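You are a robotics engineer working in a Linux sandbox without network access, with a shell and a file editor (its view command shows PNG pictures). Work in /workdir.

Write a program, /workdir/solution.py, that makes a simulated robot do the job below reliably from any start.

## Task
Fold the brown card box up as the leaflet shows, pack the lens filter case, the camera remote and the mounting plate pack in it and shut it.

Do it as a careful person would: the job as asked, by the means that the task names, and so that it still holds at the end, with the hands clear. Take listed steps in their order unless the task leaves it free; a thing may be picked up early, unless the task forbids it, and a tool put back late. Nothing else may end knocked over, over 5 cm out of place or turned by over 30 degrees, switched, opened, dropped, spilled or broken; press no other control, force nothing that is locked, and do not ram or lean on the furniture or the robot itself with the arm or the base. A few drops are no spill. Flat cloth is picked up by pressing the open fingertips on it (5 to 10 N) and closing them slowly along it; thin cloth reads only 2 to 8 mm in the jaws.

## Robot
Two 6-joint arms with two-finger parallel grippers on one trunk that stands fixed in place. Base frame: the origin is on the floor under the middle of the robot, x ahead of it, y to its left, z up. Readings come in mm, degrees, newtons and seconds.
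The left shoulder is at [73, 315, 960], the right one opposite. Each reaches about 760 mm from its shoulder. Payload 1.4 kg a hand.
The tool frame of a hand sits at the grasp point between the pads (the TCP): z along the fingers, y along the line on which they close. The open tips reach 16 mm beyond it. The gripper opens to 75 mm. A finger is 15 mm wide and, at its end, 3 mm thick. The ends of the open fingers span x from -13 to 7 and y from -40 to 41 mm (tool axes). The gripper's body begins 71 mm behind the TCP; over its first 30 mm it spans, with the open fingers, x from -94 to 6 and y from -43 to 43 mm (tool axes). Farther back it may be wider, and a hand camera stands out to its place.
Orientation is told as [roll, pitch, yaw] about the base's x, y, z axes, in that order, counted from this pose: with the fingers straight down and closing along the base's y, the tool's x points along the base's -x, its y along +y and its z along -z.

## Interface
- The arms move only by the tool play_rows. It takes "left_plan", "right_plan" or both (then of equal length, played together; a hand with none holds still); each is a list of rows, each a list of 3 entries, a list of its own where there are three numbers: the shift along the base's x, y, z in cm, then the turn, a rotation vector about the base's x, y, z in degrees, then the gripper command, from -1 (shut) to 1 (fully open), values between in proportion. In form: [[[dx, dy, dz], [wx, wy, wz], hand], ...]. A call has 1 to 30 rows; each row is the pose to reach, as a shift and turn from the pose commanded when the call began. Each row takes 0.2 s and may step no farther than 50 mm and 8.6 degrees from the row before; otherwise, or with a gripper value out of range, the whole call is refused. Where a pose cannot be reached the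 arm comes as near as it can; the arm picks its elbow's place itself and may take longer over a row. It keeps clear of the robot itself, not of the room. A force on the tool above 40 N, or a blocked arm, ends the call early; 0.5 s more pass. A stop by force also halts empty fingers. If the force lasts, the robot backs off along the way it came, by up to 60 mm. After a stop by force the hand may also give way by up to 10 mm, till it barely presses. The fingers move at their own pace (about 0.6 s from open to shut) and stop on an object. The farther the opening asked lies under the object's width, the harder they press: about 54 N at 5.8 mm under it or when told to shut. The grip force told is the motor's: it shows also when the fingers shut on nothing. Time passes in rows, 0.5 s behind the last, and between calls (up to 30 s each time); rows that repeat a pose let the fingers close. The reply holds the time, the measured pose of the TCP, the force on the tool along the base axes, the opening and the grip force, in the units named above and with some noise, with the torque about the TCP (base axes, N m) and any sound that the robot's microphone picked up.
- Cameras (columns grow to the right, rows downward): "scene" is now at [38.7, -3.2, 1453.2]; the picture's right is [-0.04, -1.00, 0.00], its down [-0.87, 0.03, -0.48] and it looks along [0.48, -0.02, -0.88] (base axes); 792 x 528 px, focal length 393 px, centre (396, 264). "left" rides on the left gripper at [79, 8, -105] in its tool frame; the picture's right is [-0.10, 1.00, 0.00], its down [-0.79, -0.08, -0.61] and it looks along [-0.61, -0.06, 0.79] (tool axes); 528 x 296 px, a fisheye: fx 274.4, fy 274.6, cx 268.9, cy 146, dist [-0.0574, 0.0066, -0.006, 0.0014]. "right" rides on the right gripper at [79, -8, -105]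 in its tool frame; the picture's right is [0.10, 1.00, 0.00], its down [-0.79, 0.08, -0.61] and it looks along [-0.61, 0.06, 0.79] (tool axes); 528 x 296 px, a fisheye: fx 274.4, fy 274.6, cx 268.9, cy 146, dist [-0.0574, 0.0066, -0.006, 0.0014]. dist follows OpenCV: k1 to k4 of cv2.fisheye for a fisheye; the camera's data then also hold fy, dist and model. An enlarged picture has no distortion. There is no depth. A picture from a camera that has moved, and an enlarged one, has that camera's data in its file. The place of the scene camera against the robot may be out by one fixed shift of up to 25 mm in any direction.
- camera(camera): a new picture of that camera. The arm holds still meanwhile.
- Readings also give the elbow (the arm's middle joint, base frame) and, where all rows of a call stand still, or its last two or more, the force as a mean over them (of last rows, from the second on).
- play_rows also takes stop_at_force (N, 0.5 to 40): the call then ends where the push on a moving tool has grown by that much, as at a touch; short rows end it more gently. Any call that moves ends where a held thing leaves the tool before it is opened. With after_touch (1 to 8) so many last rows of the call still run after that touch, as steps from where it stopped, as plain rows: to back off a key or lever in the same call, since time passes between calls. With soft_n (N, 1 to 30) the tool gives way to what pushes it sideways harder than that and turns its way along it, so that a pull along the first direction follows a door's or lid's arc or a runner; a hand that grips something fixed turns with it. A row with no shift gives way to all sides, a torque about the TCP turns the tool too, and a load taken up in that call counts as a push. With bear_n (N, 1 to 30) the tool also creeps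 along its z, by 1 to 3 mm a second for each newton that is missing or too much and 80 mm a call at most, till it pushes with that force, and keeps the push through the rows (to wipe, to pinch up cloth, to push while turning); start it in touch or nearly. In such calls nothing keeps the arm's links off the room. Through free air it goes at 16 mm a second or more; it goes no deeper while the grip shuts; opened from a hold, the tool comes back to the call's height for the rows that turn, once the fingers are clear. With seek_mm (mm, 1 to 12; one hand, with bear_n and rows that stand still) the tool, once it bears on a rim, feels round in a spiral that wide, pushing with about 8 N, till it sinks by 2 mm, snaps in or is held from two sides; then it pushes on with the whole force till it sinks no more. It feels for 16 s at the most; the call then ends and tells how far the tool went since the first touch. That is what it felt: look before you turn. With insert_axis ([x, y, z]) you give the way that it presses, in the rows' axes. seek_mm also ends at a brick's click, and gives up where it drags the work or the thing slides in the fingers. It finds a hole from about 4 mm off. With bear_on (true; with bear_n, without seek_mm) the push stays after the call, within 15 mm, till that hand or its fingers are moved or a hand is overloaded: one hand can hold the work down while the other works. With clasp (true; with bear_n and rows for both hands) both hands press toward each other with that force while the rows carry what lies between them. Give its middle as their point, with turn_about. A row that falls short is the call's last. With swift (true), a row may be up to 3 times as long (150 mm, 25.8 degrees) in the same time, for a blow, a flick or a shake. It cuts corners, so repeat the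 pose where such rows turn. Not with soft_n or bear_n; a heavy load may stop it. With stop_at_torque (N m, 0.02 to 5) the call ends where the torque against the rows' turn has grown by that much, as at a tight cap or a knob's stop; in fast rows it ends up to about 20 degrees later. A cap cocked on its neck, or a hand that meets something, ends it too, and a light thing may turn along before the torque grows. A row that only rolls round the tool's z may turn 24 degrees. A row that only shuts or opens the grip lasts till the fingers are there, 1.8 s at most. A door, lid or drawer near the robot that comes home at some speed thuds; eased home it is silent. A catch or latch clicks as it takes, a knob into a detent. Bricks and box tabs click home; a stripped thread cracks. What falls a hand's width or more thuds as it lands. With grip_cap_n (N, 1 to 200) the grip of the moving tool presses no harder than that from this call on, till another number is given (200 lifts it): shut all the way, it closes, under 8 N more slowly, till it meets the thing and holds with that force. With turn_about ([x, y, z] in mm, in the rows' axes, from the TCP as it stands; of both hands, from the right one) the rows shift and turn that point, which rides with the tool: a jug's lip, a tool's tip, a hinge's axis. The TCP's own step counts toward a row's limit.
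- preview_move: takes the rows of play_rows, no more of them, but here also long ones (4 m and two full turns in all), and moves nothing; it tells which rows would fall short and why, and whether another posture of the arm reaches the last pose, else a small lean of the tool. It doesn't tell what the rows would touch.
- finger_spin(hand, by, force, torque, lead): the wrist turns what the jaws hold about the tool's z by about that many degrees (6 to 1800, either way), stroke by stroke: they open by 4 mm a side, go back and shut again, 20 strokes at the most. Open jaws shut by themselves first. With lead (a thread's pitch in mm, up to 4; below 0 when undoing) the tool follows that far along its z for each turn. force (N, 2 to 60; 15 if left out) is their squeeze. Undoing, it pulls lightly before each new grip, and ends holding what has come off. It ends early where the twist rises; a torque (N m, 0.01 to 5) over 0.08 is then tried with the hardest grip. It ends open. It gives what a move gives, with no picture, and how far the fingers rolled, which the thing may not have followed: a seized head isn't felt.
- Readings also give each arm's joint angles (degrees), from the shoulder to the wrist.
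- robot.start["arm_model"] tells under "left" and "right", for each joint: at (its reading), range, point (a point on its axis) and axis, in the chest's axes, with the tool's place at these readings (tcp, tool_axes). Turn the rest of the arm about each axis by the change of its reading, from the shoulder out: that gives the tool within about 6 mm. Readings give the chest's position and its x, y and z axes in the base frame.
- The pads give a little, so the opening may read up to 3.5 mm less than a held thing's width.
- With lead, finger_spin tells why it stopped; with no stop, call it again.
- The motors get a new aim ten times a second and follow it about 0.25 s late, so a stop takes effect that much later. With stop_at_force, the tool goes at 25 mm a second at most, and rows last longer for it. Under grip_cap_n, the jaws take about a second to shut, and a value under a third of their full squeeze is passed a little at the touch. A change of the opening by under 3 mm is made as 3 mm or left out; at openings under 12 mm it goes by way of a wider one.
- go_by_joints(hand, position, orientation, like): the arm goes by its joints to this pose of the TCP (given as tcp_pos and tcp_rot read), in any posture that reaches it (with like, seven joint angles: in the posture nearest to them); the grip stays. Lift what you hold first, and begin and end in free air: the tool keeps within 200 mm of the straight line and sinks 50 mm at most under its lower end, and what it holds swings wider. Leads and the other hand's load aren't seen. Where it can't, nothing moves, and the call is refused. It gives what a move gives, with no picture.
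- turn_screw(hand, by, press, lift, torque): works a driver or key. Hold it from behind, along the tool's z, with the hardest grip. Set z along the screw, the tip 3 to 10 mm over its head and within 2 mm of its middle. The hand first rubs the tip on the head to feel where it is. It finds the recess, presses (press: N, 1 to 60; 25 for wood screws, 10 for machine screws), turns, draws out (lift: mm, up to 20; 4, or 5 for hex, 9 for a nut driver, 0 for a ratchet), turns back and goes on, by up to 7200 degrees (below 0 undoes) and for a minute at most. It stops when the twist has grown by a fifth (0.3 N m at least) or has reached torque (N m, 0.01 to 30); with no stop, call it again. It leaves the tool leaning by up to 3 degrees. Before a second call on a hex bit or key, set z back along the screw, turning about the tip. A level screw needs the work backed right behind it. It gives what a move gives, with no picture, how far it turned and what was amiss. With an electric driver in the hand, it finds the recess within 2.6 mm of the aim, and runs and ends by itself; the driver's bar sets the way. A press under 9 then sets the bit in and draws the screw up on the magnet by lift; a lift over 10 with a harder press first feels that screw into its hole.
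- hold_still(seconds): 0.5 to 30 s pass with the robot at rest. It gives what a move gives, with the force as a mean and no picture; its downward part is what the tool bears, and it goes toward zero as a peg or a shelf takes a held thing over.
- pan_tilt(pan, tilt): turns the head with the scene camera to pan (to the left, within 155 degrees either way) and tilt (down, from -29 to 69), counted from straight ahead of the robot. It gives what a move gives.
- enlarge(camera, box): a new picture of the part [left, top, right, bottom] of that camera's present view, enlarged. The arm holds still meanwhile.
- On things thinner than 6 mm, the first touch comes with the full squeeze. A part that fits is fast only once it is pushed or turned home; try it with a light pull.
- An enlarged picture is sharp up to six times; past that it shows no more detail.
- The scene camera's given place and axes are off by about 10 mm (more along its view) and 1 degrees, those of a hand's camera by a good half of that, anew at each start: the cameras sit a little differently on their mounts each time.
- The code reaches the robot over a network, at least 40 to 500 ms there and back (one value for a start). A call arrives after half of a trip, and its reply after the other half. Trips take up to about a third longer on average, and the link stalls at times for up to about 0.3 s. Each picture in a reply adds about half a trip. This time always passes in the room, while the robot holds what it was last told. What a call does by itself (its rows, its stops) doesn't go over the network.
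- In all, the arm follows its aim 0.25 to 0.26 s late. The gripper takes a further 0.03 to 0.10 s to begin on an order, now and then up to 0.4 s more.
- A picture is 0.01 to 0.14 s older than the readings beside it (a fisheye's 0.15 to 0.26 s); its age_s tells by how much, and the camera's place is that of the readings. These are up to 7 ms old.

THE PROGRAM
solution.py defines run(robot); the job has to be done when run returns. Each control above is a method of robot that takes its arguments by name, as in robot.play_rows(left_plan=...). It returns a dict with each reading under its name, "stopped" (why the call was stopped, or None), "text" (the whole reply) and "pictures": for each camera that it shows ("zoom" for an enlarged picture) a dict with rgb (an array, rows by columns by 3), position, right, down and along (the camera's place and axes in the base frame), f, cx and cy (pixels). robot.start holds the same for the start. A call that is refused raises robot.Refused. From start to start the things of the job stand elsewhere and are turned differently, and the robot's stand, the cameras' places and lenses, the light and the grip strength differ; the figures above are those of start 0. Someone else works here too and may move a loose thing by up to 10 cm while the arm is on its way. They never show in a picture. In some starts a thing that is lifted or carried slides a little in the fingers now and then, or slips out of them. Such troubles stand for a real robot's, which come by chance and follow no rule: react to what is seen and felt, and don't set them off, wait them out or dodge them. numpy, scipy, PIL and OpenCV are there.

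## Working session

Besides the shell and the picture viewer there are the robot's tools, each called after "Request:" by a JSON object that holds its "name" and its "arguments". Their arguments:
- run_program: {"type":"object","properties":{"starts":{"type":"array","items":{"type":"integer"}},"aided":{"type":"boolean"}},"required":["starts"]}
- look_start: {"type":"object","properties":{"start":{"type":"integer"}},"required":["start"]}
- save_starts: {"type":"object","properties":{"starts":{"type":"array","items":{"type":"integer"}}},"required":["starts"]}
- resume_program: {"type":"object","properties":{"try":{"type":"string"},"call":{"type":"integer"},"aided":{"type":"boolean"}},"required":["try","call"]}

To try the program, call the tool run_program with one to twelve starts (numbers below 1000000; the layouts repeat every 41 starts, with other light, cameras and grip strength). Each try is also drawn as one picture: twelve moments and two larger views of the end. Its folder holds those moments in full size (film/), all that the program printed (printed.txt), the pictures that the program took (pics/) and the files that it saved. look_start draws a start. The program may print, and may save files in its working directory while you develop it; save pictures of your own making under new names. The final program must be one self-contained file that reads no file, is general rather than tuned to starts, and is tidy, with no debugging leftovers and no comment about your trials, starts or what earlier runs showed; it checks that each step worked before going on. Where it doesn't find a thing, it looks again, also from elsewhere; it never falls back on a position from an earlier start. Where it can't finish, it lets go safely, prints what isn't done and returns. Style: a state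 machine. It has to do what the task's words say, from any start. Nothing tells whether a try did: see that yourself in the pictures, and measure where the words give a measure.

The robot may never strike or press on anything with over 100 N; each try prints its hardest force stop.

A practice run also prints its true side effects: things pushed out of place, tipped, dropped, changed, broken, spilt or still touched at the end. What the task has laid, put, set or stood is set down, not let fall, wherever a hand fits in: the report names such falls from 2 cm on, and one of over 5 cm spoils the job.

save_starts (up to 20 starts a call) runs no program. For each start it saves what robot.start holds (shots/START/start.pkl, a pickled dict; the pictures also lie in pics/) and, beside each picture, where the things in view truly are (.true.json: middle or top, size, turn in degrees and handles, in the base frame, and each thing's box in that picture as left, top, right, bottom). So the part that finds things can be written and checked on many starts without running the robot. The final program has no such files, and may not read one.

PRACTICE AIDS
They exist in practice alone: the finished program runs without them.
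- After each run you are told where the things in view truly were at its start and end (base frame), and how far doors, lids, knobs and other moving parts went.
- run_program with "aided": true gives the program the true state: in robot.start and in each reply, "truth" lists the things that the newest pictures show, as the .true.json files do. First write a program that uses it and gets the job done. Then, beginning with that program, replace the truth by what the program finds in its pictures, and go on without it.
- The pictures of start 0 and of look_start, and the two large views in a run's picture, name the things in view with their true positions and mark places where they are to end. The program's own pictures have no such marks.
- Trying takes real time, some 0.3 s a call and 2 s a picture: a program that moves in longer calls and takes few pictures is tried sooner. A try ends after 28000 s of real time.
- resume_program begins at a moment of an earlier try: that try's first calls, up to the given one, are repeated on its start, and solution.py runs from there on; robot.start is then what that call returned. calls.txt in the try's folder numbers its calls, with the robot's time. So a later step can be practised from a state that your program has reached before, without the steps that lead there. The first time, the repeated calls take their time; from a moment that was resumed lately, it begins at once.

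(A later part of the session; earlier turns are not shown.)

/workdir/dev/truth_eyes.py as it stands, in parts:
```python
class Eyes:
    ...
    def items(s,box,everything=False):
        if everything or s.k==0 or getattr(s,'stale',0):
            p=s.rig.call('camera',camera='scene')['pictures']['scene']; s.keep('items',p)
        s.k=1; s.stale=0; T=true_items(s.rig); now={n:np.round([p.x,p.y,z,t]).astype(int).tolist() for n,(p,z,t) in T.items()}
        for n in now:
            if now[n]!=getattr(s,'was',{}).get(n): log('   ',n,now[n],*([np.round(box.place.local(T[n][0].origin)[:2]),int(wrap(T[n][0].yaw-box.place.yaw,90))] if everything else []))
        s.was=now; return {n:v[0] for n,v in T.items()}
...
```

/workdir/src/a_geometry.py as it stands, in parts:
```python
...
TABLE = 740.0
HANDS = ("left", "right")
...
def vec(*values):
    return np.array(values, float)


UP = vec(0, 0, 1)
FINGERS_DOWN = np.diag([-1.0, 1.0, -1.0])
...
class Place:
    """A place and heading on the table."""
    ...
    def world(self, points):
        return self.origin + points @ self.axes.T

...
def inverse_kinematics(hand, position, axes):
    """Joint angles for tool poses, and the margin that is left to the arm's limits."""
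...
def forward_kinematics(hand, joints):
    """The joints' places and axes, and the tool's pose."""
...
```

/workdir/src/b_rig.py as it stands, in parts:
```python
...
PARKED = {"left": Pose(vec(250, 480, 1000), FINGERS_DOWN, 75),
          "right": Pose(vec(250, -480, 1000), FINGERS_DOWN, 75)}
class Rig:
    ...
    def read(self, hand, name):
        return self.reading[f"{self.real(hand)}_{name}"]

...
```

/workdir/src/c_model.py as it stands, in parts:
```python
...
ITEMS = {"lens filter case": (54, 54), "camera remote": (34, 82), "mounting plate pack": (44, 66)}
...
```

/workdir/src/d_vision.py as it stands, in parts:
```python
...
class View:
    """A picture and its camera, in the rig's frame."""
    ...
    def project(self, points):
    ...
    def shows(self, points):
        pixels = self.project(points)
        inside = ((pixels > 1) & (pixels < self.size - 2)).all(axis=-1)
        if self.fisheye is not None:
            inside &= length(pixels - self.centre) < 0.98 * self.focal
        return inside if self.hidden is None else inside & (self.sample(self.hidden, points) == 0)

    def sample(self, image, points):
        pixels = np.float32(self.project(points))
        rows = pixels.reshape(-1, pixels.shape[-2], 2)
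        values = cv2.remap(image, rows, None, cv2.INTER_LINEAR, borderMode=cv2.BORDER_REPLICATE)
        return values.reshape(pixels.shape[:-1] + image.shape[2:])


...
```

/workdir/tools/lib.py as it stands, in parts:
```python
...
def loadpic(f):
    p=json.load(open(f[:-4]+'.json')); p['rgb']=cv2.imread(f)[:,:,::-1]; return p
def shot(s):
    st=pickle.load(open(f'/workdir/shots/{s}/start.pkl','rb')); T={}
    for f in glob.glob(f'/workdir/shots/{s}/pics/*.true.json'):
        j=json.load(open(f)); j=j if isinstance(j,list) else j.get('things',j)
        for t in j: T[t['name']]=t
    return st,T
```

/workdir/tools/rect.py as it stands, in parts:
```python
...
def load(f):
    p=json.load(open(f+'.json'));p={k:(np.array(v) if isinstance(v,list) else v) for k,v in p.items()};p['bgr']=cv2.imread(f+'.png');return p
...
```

```bash
cd /workdir && sed -n 283,324p src/e_skills.py; cat dev/t_cal.py tools/mk tools/lib.py tools/L tools/mont.py dev/snap.py; ls runs | tail -20; cat start0/pics/000_left.json
```

```text
            if not free:
                return corner + up * height + out * 40, axes
            true_up, out = directions(stand, angle if angle > 40 else angle / 3)
            return corner + true_up * 45 + up * (height - 45) + out * 40, axes

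        ways = [(side, lean, tilt) for side in (1, -1) for lean in LEANS[:5] for tilt in (78, 85, 92, 99)]
        keys = ((start, 85, True), (start, 35), (peak / 2, 35), (peak, 35), (75, 85, True))
        tips, axes = (np.array([[target(way, *key)[part] for key in keys] for way in ways]) for part in (0, 1))
        margins = inverse_kinematics("left", tips - axes @ TIP, axes)[1].min(-1)
        way, _ = easiest(ways, [0.3 * (abs(lean) + abs(tilt - 85)) for _, lean, tilt in ways] - np.minimum(margins, 15))

        def pose(angle, height, width, press=0, free=False):
            return aim("left", *target(way, angle, height, free), width, -press * UP)

        self.rig.travel("left", pose(start, 85, 36, free=True))
        self.rig.move(left=[pose(start, 80, 36, free=True)], rest=1)
        self.rig.move(left=[pose(start, 37, 36, free=True)], rest=1)
        self.rig.move(left=[jaws(0), pose(start, 37, 0)], grip_cap_n=200)
        self.rig.move(left=[pose(angle, 37, 0, 2) for angle in np.linspace(start, peak, 19)[1:]], swing=8.4, rest=1)
        self.rig.wait(5)
        rest = (peak - 14) * 0.64
        self.rig.move(left=[pose(angle, 37, 0) for angle in np.linspace(peak, rest, 8)[1:]], swing=8.4)
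        self.rig.move(left=[jaws(28), pose(rest, 85, 28, free=True)])

    def hold_floor(self, place):
        return self.hold("right", place, 0, -15, 18, lean=(-5, -25), pull=3)

    def lift_front(self, box):
        """Pinch the inner wall and swing the front wall up by it, so that both stay half folded."""
        plane = self.plane("left", box.place, "inner", side=-1)
        if not self.pinch(plane, DEPTH["inner"], box.angles["inner"]):
            return False
        radius = self.crease_under(plane)[1]
        hold = self.hold_floor(box.place)
        plane = self.plane("left", box.place, "front", side=-1)

        def pose(angle, roll, force, width=0):
            edge = vec(0, 1.5) + WALL * ray(angle)
            return plane.pose(*(edge + radius * ray(90 + roll)), roll, width, push=force * ray(angle + 90), at=edge)

        plane.go(*[pose(angle, 25 * angle / 85, 4.5) for angle in (10, 20, 30, 40, 55, 70, 85)], step=15)
        self.rig.wait(3)
def run(robot):
    rig=Rig(robot); note(robot.start); rig.park(); B=true_box(rig); out=[]; rng=np.random.default_rng(1)
    rig.call('pan_tilt',pan=0,tilt=55); SC=rig.call('camera',camera='scene')['pictures']['scene']
    pts=np.concatenate(list(B.outlines().values())); d=pts-SC['position']; z=d@SC['along']; u,v=SC['cx']+SC['f']*d@SC['right']/z,SC['cy']+SC['f']*d@SC['down']/z
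    w=max(np.ptp(u)+40,1.5*(np.ptp(v)+40))/2; cu,cv=(u.max()+u.min())/2,(v.max()+v.min())/2
    Z=rig.call('enlarge',camera='scene',box=[int(cu-w),int(cv-w/1.5),int(cu+w),int(cv+w/1.5)])['pictures']['zoom']
    for h in HANDS:
        k=0
        while k<22:
            tip=B.place.point(rng.uniform(-150,120),rng.uniform(-360,200),rng.uniform(40,110))
            pl=Plane(rig,h,tip,turn(2,rng.uniform(0,360))@vec(1,0,0),1,rng.uniform(-25,25)); R=pl.axes(rng.uniform(-35,35) if k%2 else 0)
            if inverse_kinematics(h,tip-R@TIP,R)[1]<8 or tip[0]<270 or tip[0]>560 or (tip+R@vec(-94,0,-87))[2]<790: continue
            cam=tip+R@vec(79,0,-121); look=R@vec(-.61,0,.79); hit=B.place.local(cam+look*(TABLE-cam[2])/look[2])
            if abs(hit[0])>130 or not -350<hit[1]<190 or cam[0]<230: continue
            k+=1; wd=(75,50,25,0)[k%4]; P=aim(h,tip,R,wd); rig.travel(h,P.raised(40)); rig.move(**{h:[P]},rest=2)
            r=rig.call('camera',camera=h); out.append(dict(hand=h,pic=r['pictures'][h],joints=rig.read(h,'joint angles'),pos=rig.position(h),axes=rig.axes(h),width=rig.width(h)))
            rig.move(**{h:[P.raised(40)]})
        rig.park()
    rig.call('camera',camera='scene')
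    pickle.dump(dict(shots=out,zoom=Z,scene=SC,place=(B.place.x,B.place.y,B.place.yaw),end=vars(true_box(rig).place),start={k:v for k,v in robot.start.items() if k!='pictures'}),open('cal.pkl','wb'))
#!/bin/bash
# mk files... : source parts + hooks + experiment
cd /workdir; cat src/[a-z]_*.py dev/hooks.py "$@" > solution.py; python3 -m py_compile solution.py
import glob,pickle,json,time,os,sys
exec(''.join(open(f).read() for f in sorted(glob.glob('/workdir/src/[a-z]_*.py'))))
np.set_printoptions(precision=1,suppress=True,linewidth=200)
def loadpic(f):
    p=json.load(open(f[:-4]+'.json')); p['rgb']=cv2.imread(f)[:,:,::-1]; return p
def shot(s):
    st=pickle.load(open(f'/workdir/shots/{s}/start.pkl','rb')); T={}
    for f in glob.glob(f'/workdir/shots/{s}/pics/*.true.json'):
        j=json.load(open(f)); j=j if isinstance(j,list) else j.get('things',j)
        for t in j: T[t['name']]=t
    return st,T
#!/bin/bash
# L [start] : log of the newest run
cd /workdir; d=$(ls -d runs/*start$1* | tail -1); [ -n "$1" ] && d=$(ls -d runs/*start$1 runs/*start$1_* 2>/dev/null | sort | tail -1); echo $d; cut -c1-230 $d/log.txt
import cv2,numpy as np,glob,sys,os
# usage: mont.py rundir pattern cols width [indices]
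cv2.imwrite('view/a.png',np.zeros((8,8,3),np.uint8)); d=sys.argv[1]
if d=='last': d=sorted(glob.glob('runs/*'))[-1]
elif not os.path.isdir(d): d=sorted(glob.glob(f'runs/{d}*'))[-1]
fs=sorted(glob.glob(f'{d}/{sys.argv[2]}'),key=lambda f:os.path.basename(f))
cols=int(sys.argv[3]);w=int(sys.argv[4])
if len(sys.argv)>5: fs=eval('fs[%s]'%sys.argv[5]) if ':' in sys.argv[5] else [fs[int(i)] for i in sys.argv[5].split(',')]
ims=[]
for f in fs:
    im=cv2.imread(f)
    if not ims: h=int(w*im.shape[0]/im.shape[1])
    im=cv2.resize(im,(w,h),interpolation=cv2.INTER_AREA);cv2.putText(im,os.path.basename(f)[:-4],(4,16),0,.5,(0,0,255),2);ims.append(im)
while len(ims)%cols: ims.append(ims[0]*0)
cv2.imwrite('view/a.png',np.vstack([np.hstack(ims[i:i+cols]) for i in range(0,len(ims),cols)]));print(d,len(fs))
SC=[]
def snap(rig,P,w):
    p=SC[0]; d=P*(1,rig.sign,1)-p['position']; z=d@p['along']; u,v=p['cx']+p['f']*d@p['right']/z,p['cy']+p['f']*d@p['down']/z; h=w/2*p['f']/z
    rig.call('enlarge',camera='scene',box=[int(u-h),int(v-h*2/3),int(u+h),int(v+h*2/3)])
def begin(robot,mirror=False):
    note(robot.start); rig=Rig(robot)
    if mirror: rig.mirror()
    SC.append(rig.call('camera',camera='scene')['pictures']['scene']); return rig,Hands(rig)
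def watch(rig,B,at,w,hands=HANDS,pics=True):
    def wrapit(name):
        f=getattr(Rig,name)
        def g(self,*a,**k):
            r=f(self,*a,**k)
            if pics: snap(rig,B.place.point(*at),w)
            log(NCALL[0],name,sys._getframe(2 if name=='move' and sys._getframe(1).f_code.co_name=='go' else 1).f_lineno,*[x for h in hands for x in(h[0],B.place.local(rig.tip(h)),rig.width(h),B.place.axes.T@rig.force(h),np.round(rig.read(h,'joint angles')).astype(int).tolist())],show(true_box(rig,B),B) if pics else '')
            return r
        setattr(Rig,name,g)
    wrapit('move'); wrapit('travel')
068_start8
069_start5
070_start5
071_start0
071_start5
071_start6
071_start8
072_start0
072_start5
072_start6
072_start8
073_start0
074_start0
074_start5
074_start6
074_start8
075_start8
076_start14
076_start5
076_start8
{"position": [125.3, 523.4, 1094.2], "right": [0.0963, 0.9952, 0.0138], "down": [0.7907, -0.0849, 0.6062], "along": [0.6046, -0.0476, -0.7951], "f": 274.4, "cx": 268.9, "cy": 146.0, "fy": 274.6, "dist": [-0.0574, 0.0066, -0.006, 0.0014], "model": "fisheye", "age_s": 0.194}
```

```bash
cd /workdir && cat > /tmp/f.py <<'E'
exec(open('/workdir/tools/lib.py').read())
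R=pickle.load(open('/tmp/cal.pkl','rb'))
def grav(h,q):
    # gravity torques for unit masses at forearm, wrist, tool
    pl,di,tool,ax=forward_kinematics(h,q)
    out=[]
    for pt,first in ((pl[2],2),(pl[3],3),(tool+ax@vec(-30,0,-100),6)):
        t=(np.cross(di,pt-pl)*(-UP)).sum(-1)/1000; t[first:]=0; out.append(t)
    return np.array(out)
def resid(x,shots,h,mode,raw=False):
    out=[]
    for s in shots:
        q=inverse_kinematics(h,s['pos'],s['axes'])[0]
        dq=x[:6].copy()
        if 'g' in mode: dq=dq+x[12:18]*grav(h,q)[2]*10
        if 's' in mode: dq=dq+x[18:24]*(q-vec(0,20,90,70,0,0))/100
        _,_,p,a=forward_kinematics(h,q+dq)
        mp=s['axes'].T@(s['p0']-s['pos'])+x[6:9]; ma=Rotation.from_rotvec(np.radians(x[9:12])).as_matrix()@s['axes'].T@s['a0']
        cp,ca=p+a@mp,a@ma
        e=np.r_[cp-s['p'],Rotation.from_matrix(ca@s['a'].T).as_rotvec(degrees=True)]
        if raw:
            # error at the table point seen
            hit=s['p']+s['a'][:,2]*(TABLE-s['p'][2])/s['a'][2,2]; loc=s['a'].T@(hit-s['p'])
            out.append(np.r_[e,cp+ca@loc-hit]); continue
        C=np.linalg.inv(s['H'])+np.diag(vec(1,1,1,.2,.2,.2)**2); out.append(np.linalg.solve(np.linalg.cholesky(C),e))
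    if raw: return np.array(out)
    return np.r_[np.concatenate(out),x[:6]/4,x[6:9]/5,x[9:12]/.8,x[12:]/2]
if __name__=='__main__':
 for st,d in R.items():
  for h in HANDS:
    shots=[s for s in d['shots'] if s['hand']==h and s['q']>.6 and s['n']>25]
    for mode in ('','g','gs'):
        r=optimize.least_squares(resid,np.zeros(24),args=(shots,h,mode),loss='soft_l1',f_scale=2); x=r.x
        e=resid(x,shots,h,mode,True)
        print(st,h,len(shots),mode.ljust(2),'q',x[:6],'m',x[6:12],*(['g',x[12:18]] if 'g' in mode else []),*(['s',x[18:]] if 's' in mode else []),'res',1.48*np.median(abs(e),axis=0),'cost %.0f'%r.cost)
E
python3 /tmp/f.py
```

```text
14 left 18    q [ 1.2  1.  -0.8  1.1 -1.4  0.6] m [ 8.1  1.  -9.9  0.   0.5 -0.1] res [3.  1.2 1.4 0.5 0.4 0.2 1.7 1.9 2.1] cost 72
14 left 18 g  q [ 1.2  0.3 -2.2  1.4 -1.3  0.6] m [ 7.9  0.8 -7.2  0.1  0.6 -0. ] g [-0.   0.   0.7  0.6  0.1 -0.5] res [2.5 1.1 1.5 0.5 0.5 0.2 0.9 1.9 1.6] cost 53
14 left 18 gs q [ 0.8  0.2 -1.2  1.5 -1.3  0.6] m [ 7.4  1.1 -8.4  0.2  0.6 -0. ] g [ 0.   0.2  0.3  1.7 -0.2 -1. ] s [-1.  -0.8 -0.   1.9 -0.7  0.1] res [2.8 1.4 1.7 0.4 0.5 0.2 1.2 1.5 1.2] cost 46
14 right 17    q [-0.5  1.7 -2.7  3.6 -0.9  1.4] m [5.6 0.9 4.8 0.6 0.6 0. ] res [2.  2.  1.4 0.4 0.5 0.2 2.  3.3 1.3] cost 64
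14 right 17 g  q [-0.5  1.8 -4.   3.8 -0.9  1.4] m [5.3 0.8 6.4 0.5 0.6 0. ] g [ 0.  -0.1  0.5  0.9 -0.5 -1.9] res [1.8 1.4 1.6 0.3 0.2 0.2 0.9 2.8 1.4] cost 51
14 right 17 gs q [-0.1  0.7 -3.6  3.7 -0.9  1.4] m [ 5.   1.5  4.9  0.5  0.5 -0. ] g [ 0.   0.3  0.4  1.  -0.  -2.9] s [-1.4 -0.8  0.8  0.5  0.1 -0. ] res [1.5 1.4 1.1 0.4 0.4 0.3 0.7 1.2 1.1] cost 42
8 left 22    q [-0.6  1.9 -3.6  3.5  2.8  3.8] m [-4.6 -2.4  2.7 -0.2 -0.1  0.4] res [3.1 4.3 1.5 0.3 0.5 0.1 2.5 4.  1.6] cost 122
8 left 22 g  q [-0.6  2.9 -3.8  3.6  2.8  3.7] m [-4.5 -2.7  1.9 -0.3 -0.1  0.4] g [-0.  -0.2 -0.   0.9 -1.1  0.5] res [3.4 3.2 1.9 0.5 0.4 0.2 2.8 3.2 2.2] cost 98
8 left 22 gs q [-1.5  0.9 -3.2  3.8  2.8  3.8] m [-5.2 -2.4  0.6 -0.3 -0.1  0.3] g [ 0.   0.5 -0.3  1.2 -0.4 -1.2] s [-2.1 -1.8  1.1  1.5  0.3  0.2] res [3.1 1.8 1.1 0.4 0.5 0.2 2.  1.5 1.5] cost 74
8 right 22    q [ 0.9  1.3 -0.8 -0.  -2.7 -0.9] m [  4.4  -0.7 -11.1   0.3   0.1   0. ] res [2.6 1.8 1.2 0.4 0.4 0.2 1.1 2.4 2.3] cost 63
8 right 22 g  q [ 0.9 -0.2 -0.5  0.5 -2.6 -0.9] m [ 4.  -0.5 -7.8  0.3  0.2  0. ] g [ 0.   0.3 -0.2  0.8 -0.3 -2. ] res [2.5 1.8 1.1 0.3 0.5 0.2 1.5 1.7 1.2] cost 48
8 right 22 gs q [ 1.4 -0.6 -0.2  0.5 -2.7 -0.9] m [ 3.3 -0.5 -8.5  0.3  0.2  0. ] g [ 0.   0.4 -0.3  1.  -0.  -2.3] s [-1.3 -0.1  0.5  0.7  0.1  0.2] res [2.1 1.9 1.  0.2 0.5 0.4 0.9 1.2 1.2] cost 37
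5 left 20    q [ 0.1  0.6 -0.9  1.7  1.1  0.6] m [ 7.8 -6.3 -8.1  0.1  0.2  0.3] res [1.9 3.5 1.7 0.6 0.5 0.2 1.9 4.9 2.2] cost 105
5 left 20 g  q [ 0.1 -0.6 -1.3  2.1  1.1  0.6] m [ 8.  -6.1 -6.3  0.1  0.2  0.3] g [-0.   0.3  0.   1.2 -0.6 -0.7] res [1.6 4.  1.2 0.5 0.3 0.2 1.3 5.7 1.9] cost 82
5 left 20 gs q [-0.3 -0.1 -1.3  1.5  1.2  0.5] m [ 7.5 -5.7 -9.6  0.1  0.1  0.3] g [-0.   0.3  0.2  0.7 -0.6 -2.5] s [-1.2 -0.7 -0.1  0.1  0.1  0.1] res [1.3 1.6 1.2 0.4 0.4 0.2 1.2 3.4 2.1] cost 67
5 right 22    q [ 0.7 -0.3  1.4 -2.6 -1.5  1.6] m [ 1.1 -6.  -4.8 -0.4 -0.2  0.3] res [2.7 1.7 1.6 0.3 0.4 0.3 1.6 2.6 1.5] cost 67
5 right 22 g  q [ 0.7 -2.   2.4 -2.4 -1.5  1.6] m [ 0.6 -6.5 -2.5 -0.5 -0.2  0.3] g [ 0.   0.3 -0.3  0.7 -0.5 -0.7] res [2.4 1.8 1.  0.3 0.3 0.3 2.2 1.1 0.7] cost 53
5 right 22 gs q [ 1.1 -1.4  2.6 -3.  -1.5  1.6] m [ 0.6 -6.3 -4.2 -0.5 -0.3  0.3] g [ 0.   0.2 -0.3  0.1 -0.7 -1. ] s [-0.9 -1.  -1.1 -1.3 -0.2  0.1] res [2.4 1.9 0.8 0.3 0.3 0.3 1.6 1.6 0.6] cost 48
```

```bash
cd /workdir && cat > /tmp/g.py <<'E'
exec(open('/workdir/tools/lib.py').read())
R=pickle.load(open('/tmp/cal.pkl','rb'))
sets=[]
for st,d in R.items():
  for h in HANDS:
    S=[s for s in d['shots'] if s['hand']==h]
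    prev=inverse_kinematics(h,PARKED[h].position,FINGERS_DOWN)[0]; play=np.zeros(6)
    for s in S:
        s['qq']=inverse_kinematics(h,s['pos'],s['axes'])[0]; up=inverse_kinematics(h,s['pos']+40*UP,s['axes'])[0]
        play=np.clip(play+(up-prev)/.5,-1,1); play=np.clip(play+(s['qq']-up)/.5,-1,1); s['play']=play.copy(); play=np.clip(play+(up-s['qq'])/.5,-1,1); prev=up
    S=[s for s in S if s['q']>.6 and s['n']>25]; A=lambda f:np.array([f(s) for s in S])
    sets.append(dict(st=st,h=h,q=A(lambda s:s['qq']),play=A(lambda s:s['play']),mp=A(lambda s:s['axes'].T@(s['p0']-s['pos'])),ma=A(lambda s:s['axes'].T@s['a0']),p=A(lambda s:s['p']),a=A(lambda s:s['a']),
       W=A(lambda s:np.linalg.inv(np.linalg.cholesky(np.linalg.inv(s['H'])+np.diag(vec(.7,.7,.7,.15,.15,.15)**2))))))
def torq(h,q,cx,cz):
    pl,di,tool,ax=forward_kinematics(h,q); pt=tool+ax@vec(cx,0,cz)
    return (np.cross(di,pt[:,None]-pl)*(-UP)).sum(-1)/100
def one(D,x,y,mode,raw=False):
    h,q=D['h'],D['q']; dq=x[:6]+0*q; t=torq(h,q,y[24]*20,-100+y[25]*20)
    if 'b' in mode: dq=dq+y[:6]*D['play']
    if 'g' in mode: dq=dq+y[6:12]*t
    if 'G' in mode: dq=dq+y[12:18]*np.tanh(t/.05)
    if 's' in mode: dq=dq+y[18:24]*(q-vec(0,20,90,70,0,0))/100
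    if 'S' in mode: dq=dq+x[12:18]*(q-vec(0,20,90,70,0,0))/100
    _,_,p,a=forward_kinematics(h,q+dq)
    cp=p+np.einsum('nij,nj->ni',a,D['mp']+x[6:9]); ca=a@Rotation.from_rotvec(np.radians(x[9:12])).as_matrix()@D['ma']
    e=np.c_[cp-D['p'],Rotation.from_matrix(ca@D['a'].transpose(0,2,1)).as_rotvec(degrees=True)]
    if raw:
        k=(TABLE-D['p'][:,2])/D['a'][:,2,2]; return np.c_[e,cp+ca[:,:,2]*k[:,None]-D['p']-D['a'][:,:,2]*k[:,None]]
    return np.r_[np.einsum('nij,nj->ni',D['W'],e).ravel(),x[:6]/3,x[6:9]/5,x[9:12]/.6,x[12:]/1]
def allr(z,mode): return np.concatenate([one(D,z[26+18*i:44+18*i],z[:26],mode) for i,D in enumerate(sets)]+[z[:26]/2])
if __name__=='__main__':
 for mode in ('','b','g','G','s','bg','bG','bgG','bgGs','bgGS'):
    r=optimize.least_squares(allr,np.zeros(26+18*6),args=(mode,),loss='soft_l1',f_scale=2,max_nfev=15); z=r.x; y=z[:26]
    e=np.concatenate([one(D,z[26+18*i:44+18*i],y,mode,True) for i,D in enumerate(sets)])
    print(mode.ljust(5),'cost %.0f'%r.cost,'res',1.48*np.median(abs(e),axis=0),*[f'{c} {np.round(y[6*i:6*i+6],2).tolist()}' for i,c in enumerate('bgGs') if c in mode],y[24:]*20)
    if mode=='bgG':
        for i,D in enumerate(sets): print('    ',D['st'],D['h'],z[26+18*i:38+18*i])
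E
time python3 /tmp/g.py
```

```text
      cost 736 res [2.7 2.7 1.5 0.4 0.5 0.2 1.9 3.1 1.8] [0. 0.]
b     cost 697 res [2.7 2.5 1.4 0.4 0.5 0.3 1.8 3.  1.8] b [-0.14, -0.32, -0.84, -0.84, 0.01, 0.02] [-0.  0.]
g     cost 631 res [2.7 2.9 1.5 0.4 0.4 0.2 1.6 2.5 1.7] g [0.0, 0.13, -0.04, 0.67, -0.32, -0.89] [-14.3  38.8]
G     cost 652 res [2.6 2.5 1.5 0.4 0.4 0.2 1.4 2.3 1.8] G [0.0, 0.74, -0.92, 0.21, -0.29, -0.06] [-32.7 -38.6]
s     cost 573 res [2.6 2.2 1.5 0.4 0.4 0.3 1.6 1.8 1.7] s [-1.35, -0.82, -0.98, -1.5, 0.75, 0.1] [-0.  0.]
bg    cost 585 res [2.7 2.5 1.4 0.4 0.4 0.2 1.5 2.4 1.6] b [-0.14, -0.34, -0.92, -0.99, -0.12, 0.01] g [-0.0, 0.09, 0.06, 0.51, -0.57, -1.71] [-20.1  44.1]
bG    cost 612 res [2.6 2.5 1.6 0.4 0.4 0.2 1.4 2.6 1.8] b [-0.14, -0.45, -0.5, -0.94, -0.1, 0.02] G [0.0, 1.07, -0.5, 0.2, -0.34, -0.19] [-35.4 -43.2]
bgG   cost 587 res [2.5 2.6 1.5 0.4 0.4 0.2 1.5 2.6 1.6] b [-0.14, -0.38, -0.55, -1.0, -0.11, 0.01] g [0.0, 0.08, 0.08, 0.5, -0.28, -0.52] G [-0.0, 0.64, -0.55, 0.03, -0.14, -0.11] [-19.2  20.8]
     14 left [ 1.2  0.1  0.1  0.3 -1.4  0.6  7.6  0.7 -8.3  0.   0.5 -0. ]
     14 right [-0.5  1.1 -1.6  2.4 -1.   1.4  4.9  1.4  4.1  0.5  0.6  0. ]
     8 left [-0.6  1.1 -2.5  2.6  2.7  4.1 -5.4 -3.2  3.3 -0.3 -0.   0.1]
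     8 right [ 0.9  0.2  0.2 -0.6 -2.6 -0.8  3.2 -0.1 -7.8  0.4  0.1  0. ]
     5 left [ 0.1  0.1 -0.   0.8  1.1  1.9  7.9 -9.4 -8.   0.1  0.1 -1. ]
     5 right [  0.8  -1.3   2.5  -3.5  -1.5   3.4   0.4 -10.5  -3.3  -0.4  -0.3  -1.4]
bgGs  cost 523 res [2.4 2.2 1.4 0.4 0.4 0.3 1.6 2.1 1.7] b [-0.05, -0.36, -0.1, -1.06, -0.05, -0.06] g [-0.0, 0.48, -0.43, 1.01, 0.36, -0.77] G [0.0, -0.17, -0.1, -0.07, -0.11, -0.14] s [-1.21, -2.1, -0.52, -0.43, 0.7, 0.14] [ -2.7 -11.1]
bgGS  cost 459 res [2.2 2.1 1.3 0.4 0.4 0.3 1.1 1.6 1.3] b [-0.05, -0.36, -0.55, -0.93, -0.06, -0.05] g [0.0, 0.23, 0.08, 0.86, 0.46, -0.16] G [0.0, 0.41, -0.55, 0.02, -0.15, -0.29] [-29.3 -26.9]
real	0m50.100s
user	1m3.245s
sys	0m0.142s
```

```bash
cd /workdir && cat > /tmp/h.py <<'E'
exec(open('/workdir/tools/lib.py').read())
ims=[]
for s in(14,8,5):
    d=pickle.load(open(f'runs/076_start{s}/cal.pkl','rb'))
    for h in HANDS:
        S=[x for x in d['shots'] if x['hand']==h]
        sh=[x for x in S if x['width']>70][1]; V=View(sh['pic'],1); im=cv2.resize(V.rgb[70:296,60:470,::-1].astype(np.uint8),None,fx=2,fy=2,interpolation=cv2.INTER_CUBIC)
        for y in(-1,1):
            for x in(7,-7):
                p=V.project((sh['pos']+sh['axes']@vec(x,y*sh['width']/2,16))[None])[0]-(60,70); cv2.circle(im,tuple(np.int32(p*2+1)),2,(0,0,255),-1)
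        ims.append(im); print(s,h,sh['axes'].T@(V.position-sh['pos']),V.focal,V.centre,sh['pic']['fy'])
cv2.imwrite('view/a.png',np.vstack([np.hstack(ims[i:i+2]) for i in(0,2,4)]))
E
python3 /tmp/h.py
```

```text
14 left [  79.4    6.9 -105.1] 274.4 [268.4 145.5] 274.6
14 right [  79.7   -7.1 -104.6] 274.4 [268.4 145.5] 274.6
8 left [  78.5    6.7 -104.8] 274.4 [268.4 145.5] 274.6
8 right [  80.    -7.6 -104.3] 274.4 [268.4 145.5] 274.6
5 left [  78.7    9.1 -104.5] 274.4 [268.4 145.5] 274.6
5 right [  78.7   -6.6 -104.6] 274.4 [268.4 145.5] 274.6
```

View /workdir/view/a.png

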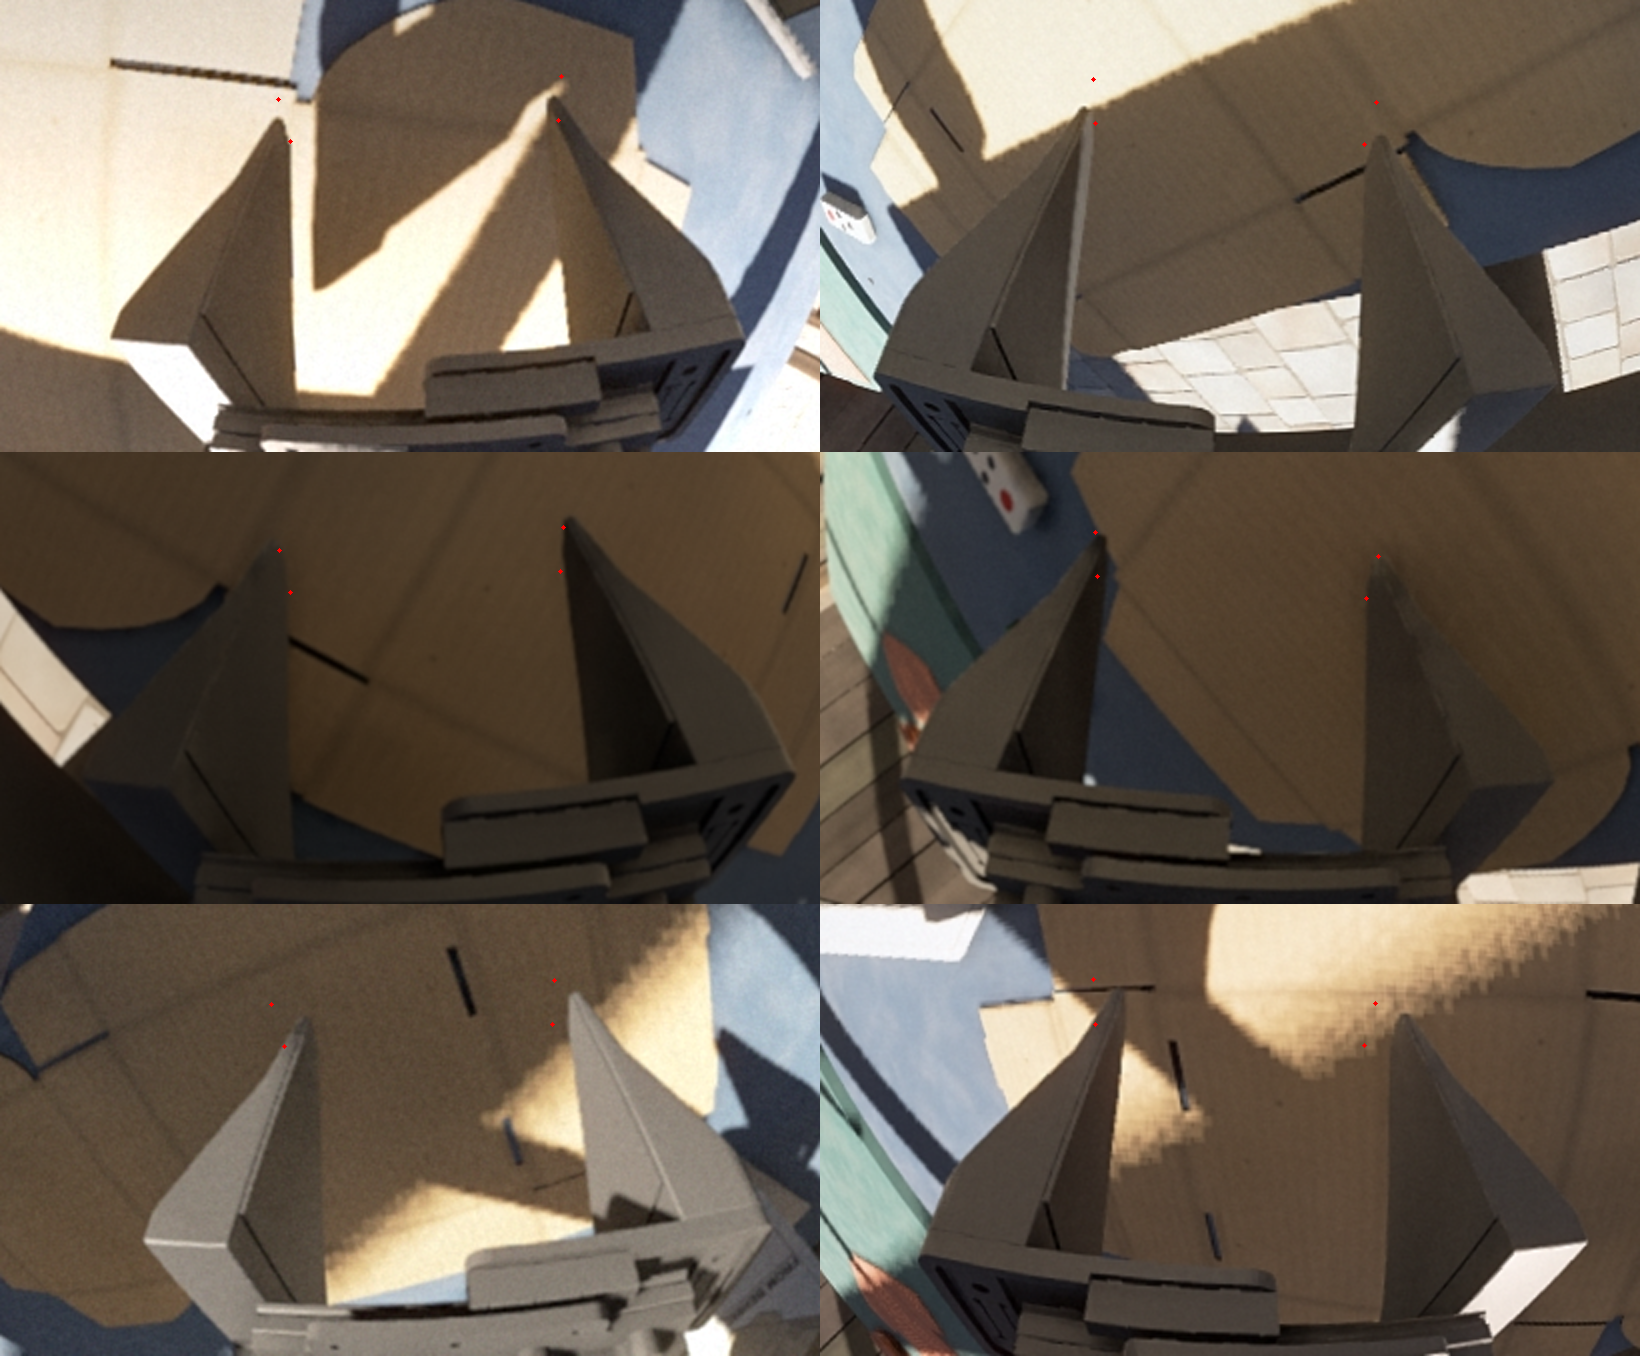

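```bash
cd /workdir && cat > /tmp/d.py <<'E'
exec(open('/workdir/tools/lib.py').read())
def dataset(run):
    D=pickle.load(open(f'/workdir/runs/{run}/data.pkl','rb')); fs=sorted(glob.glob(f'/workdir/runs/{run}/pics/*.json')); fs=[f for f in fs if 'true' not in f]
    J=[(f,json.load(open(f))) for f in fs]; k=0
    for d in D:
        for i in range(k,len(J)):
            f,j=J[i]
            if abs(j['cx']-d['cx'])<.06 and (('zoom' in f)==(d['tag'] in('half','flat','tip','box'))): d['file']=f[:-5]+'.png'; k=i+1; break
    return [d for d in D if 'file' in d]
if __name__=='__main__':
    ims=[]
    for r in('074_start0','074_start5','074_start6'):
        D=[d for d in dataset(r) if d['tag']=='box']; print(r,len(D),[(i,list(d['expected'])[:1]) for i,d in enumerate(D)])
        e=[d for d in D if any('ear' in k for k in d['expected'] if k!='near' and 'wing' not in k)][0]; w=[d for d in D if 'flap' in d['expected']][-1]
        for d in(e,w): im=cv2.imread(d['file']); print(im.shape); ims.append(im)
    cv2.imwrite('view/a.png',np.vstack([np.hstack([cv2.resize(x,(792,528)) for x in ims[i:i+2]]) for i in(0,2,4)]))
E
python3 /tmp/d.py
```

```text
074_start0 44 [(0, []), (1, []), (2, ['near']), (3, ['near']), (4, ['near']), (5, ['far']), (6, ['far']), (7, ['far']), (8, ['near front ear']), (9, ['inner']), (10, ['inner']), (11, ['front']), (12, []), (13, []), (14, []), (15, ['near wing']), (16, ['near wing']), (17, []), (18, ['near wing']), (19, ['near wing']), (20, ['far wing']), (21, ['far wing']), (22, ['far wing']), (23, []), (24, ['flap']), (25, []), (26, ['flap']), (27, ['flap']), (28, []), (29, ['back']), (30, []), (31, []), (32, []), (33, []), (34, []), (35, []), (36, []), (37, []), (38, []), (39, []), (40, []), (41, []), (42, []), (43, [])]
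(528, 792, 3)
(528, 792, 3)
074_start5 42 [(0, []), (1, []), (2, []), (3, []), (4, ['near']), (5, ['near']), (6, ['near']), (7, []), (8, ['far']), (9, ['far']), (10, ['far']), (11, ['near front ear']), (12, ['inner']), (13, ['inner']), (14, ['front']), (15, []), (16, []), (17, ['near wing']), (18, ['near wing']), (19, ['near wing']), (20, []), (21, ['far wing']), (22, ['far wing']), (23, ['far wing']), (24, ['flap']), (25, ['flap']), (26, []), (27, ['back']), (28, []), (29, []), (30, []), (31, []), (32, []), (33, []), (34, []), (35, []), (36, []), (37, []), (38, []), (39, []), (40, []), (41, [])]
(528, 792, 3)
(528, 792, 3)
074_start6 46 [(0, []), (1, []), (2, []), (3, []), (4, ['far']), (5, ['far']), (6, ['far']), (7, []), (8, ['near']), (9, ['near']), (10, ['near']), (11, ['far']), (12, ['near front ear']), (13, ['inner']), (14, ['inner']), (15, ['front']), (16, []), (17, []), (18, ['near wing']), (19, ['near wing']), (20, ['near wing']), (21, ['near wing']), (22, ['near wing']), (23, ['far wing']), (24, ['far wing']), (25, ['far wing']), (26, ['flap']), (27, []), (28, ['flap']), (29, ['flap']), (30, []), (31, ['back']), (32, []), (33, []), (34, []), (35, []), (36, []), (37, []), (38, []), (39, []), (40, []), (41, []), (42, []), (43, []), (44, []), (45, [])]
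(528, 792, 3)
(528, 792, 3)
```

View /workdir/view/a.png

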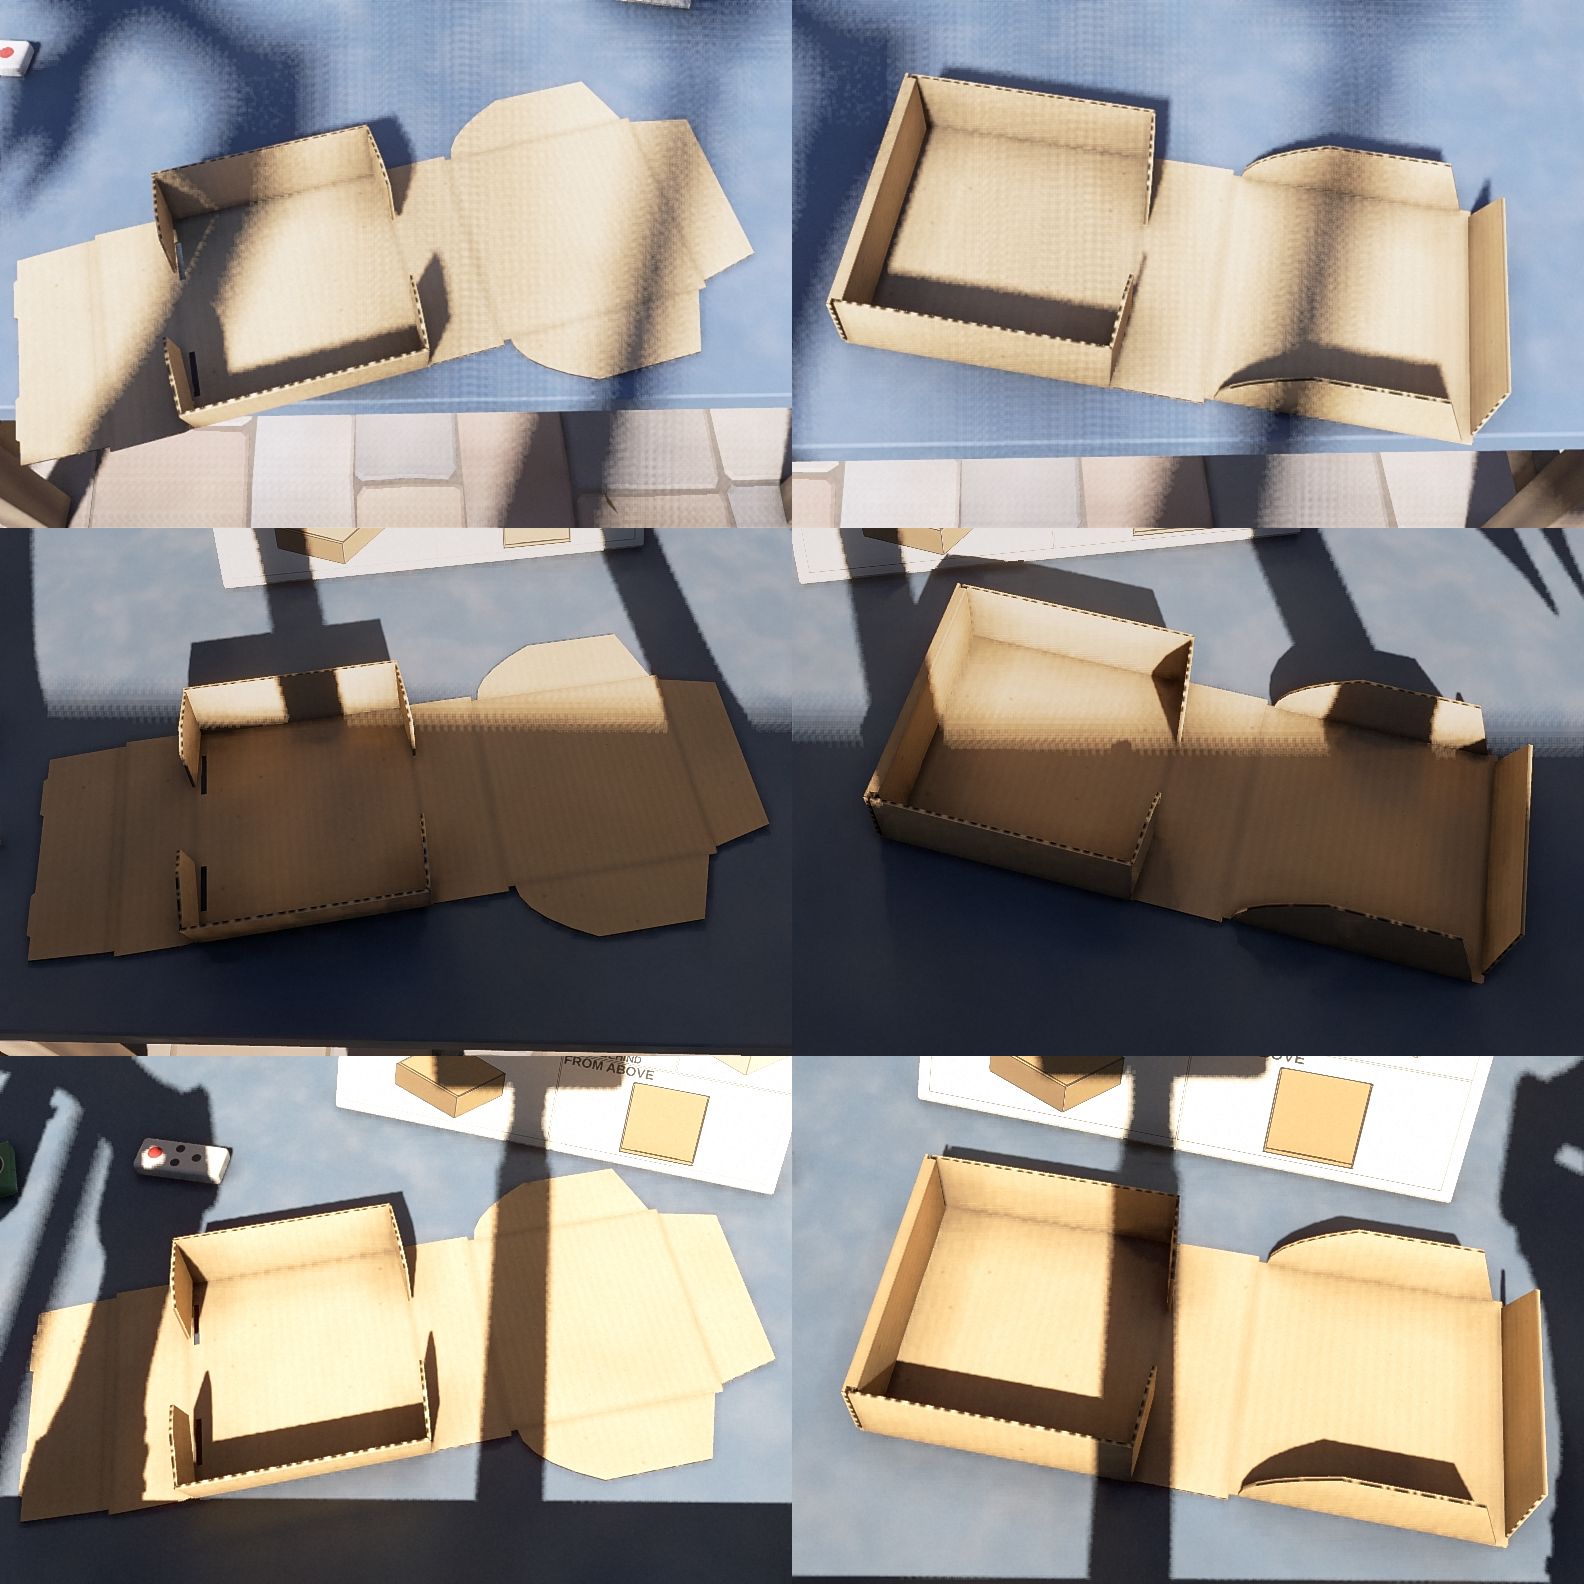

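```bash
cd /workdir && cat > /tmp/i.py <<'E'
exec(open('/tmp/d.py').read().split("if __name__")[0])
rows=[]
def crop(V,t,n=100):
    P=Place(t['centre'][0],t['centre'][1],t['yaw']); g=np.linspace(-70,70,n); a,b=np.meshgrid(g,g)
    return V.sample(V.rgb,P.world(np.stack([a,-b,0*a+16],-1)))[:,:,::-1].astype(np.uint8)
ims={n:[] for n in ITEMS}; names=set()
for s in range(40):
    st,T=shot(s); V=View(st['pictures']['scene'],1); names|=set(T)
    for n in ITEMS: ims[n].append(crop(V,T[n],80) if n in T else np.zeros((80,80,3),np.uint8))
print([n for n in names if 'brown' not in n])
A=np.vstack([np.hstack(ims[n][i:i+20]) for n in ITEMS for i in(0,20)])
Z=[]
for r in('074_start0','074_start5','074_start6','074_start8'):
    D=[d for d in dataset(r) if d['tag']=='half']
    for n in ITEMS:
        t=D[0]['truth'][n]
        for d in D:
            V=View(loadpic(d['file']),1)
            if V.shows(np.array([t['centre']],float))[0]: Z.append(crop(V,t,260)); break
while len(Z)<12: Z.append(Z[0]*0)
Z=np.vstack([np.hstack(Z[i:i+6]) for i in(0,6)]); Z=np.pad(Z,((0,0),(0,40),(0,0)))
cv2.imwrite('view/a.png',np.vstack([A,Z])); print(T['camera remote'])
E
python3 /tmp/i.py
```

```text
['lens filter case', 'camera remote', 'mounting plate pack']
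{'name': 'camera remote', 'centre': [272.0, 501.0, 748.0], 'size': [34.0, 82.0, 16.0], 'yaw': -38.0, 'tilt': 0, 'foot_top_z': [740.0, 756.0], 'box': [354, 29, 412, 84]}
```

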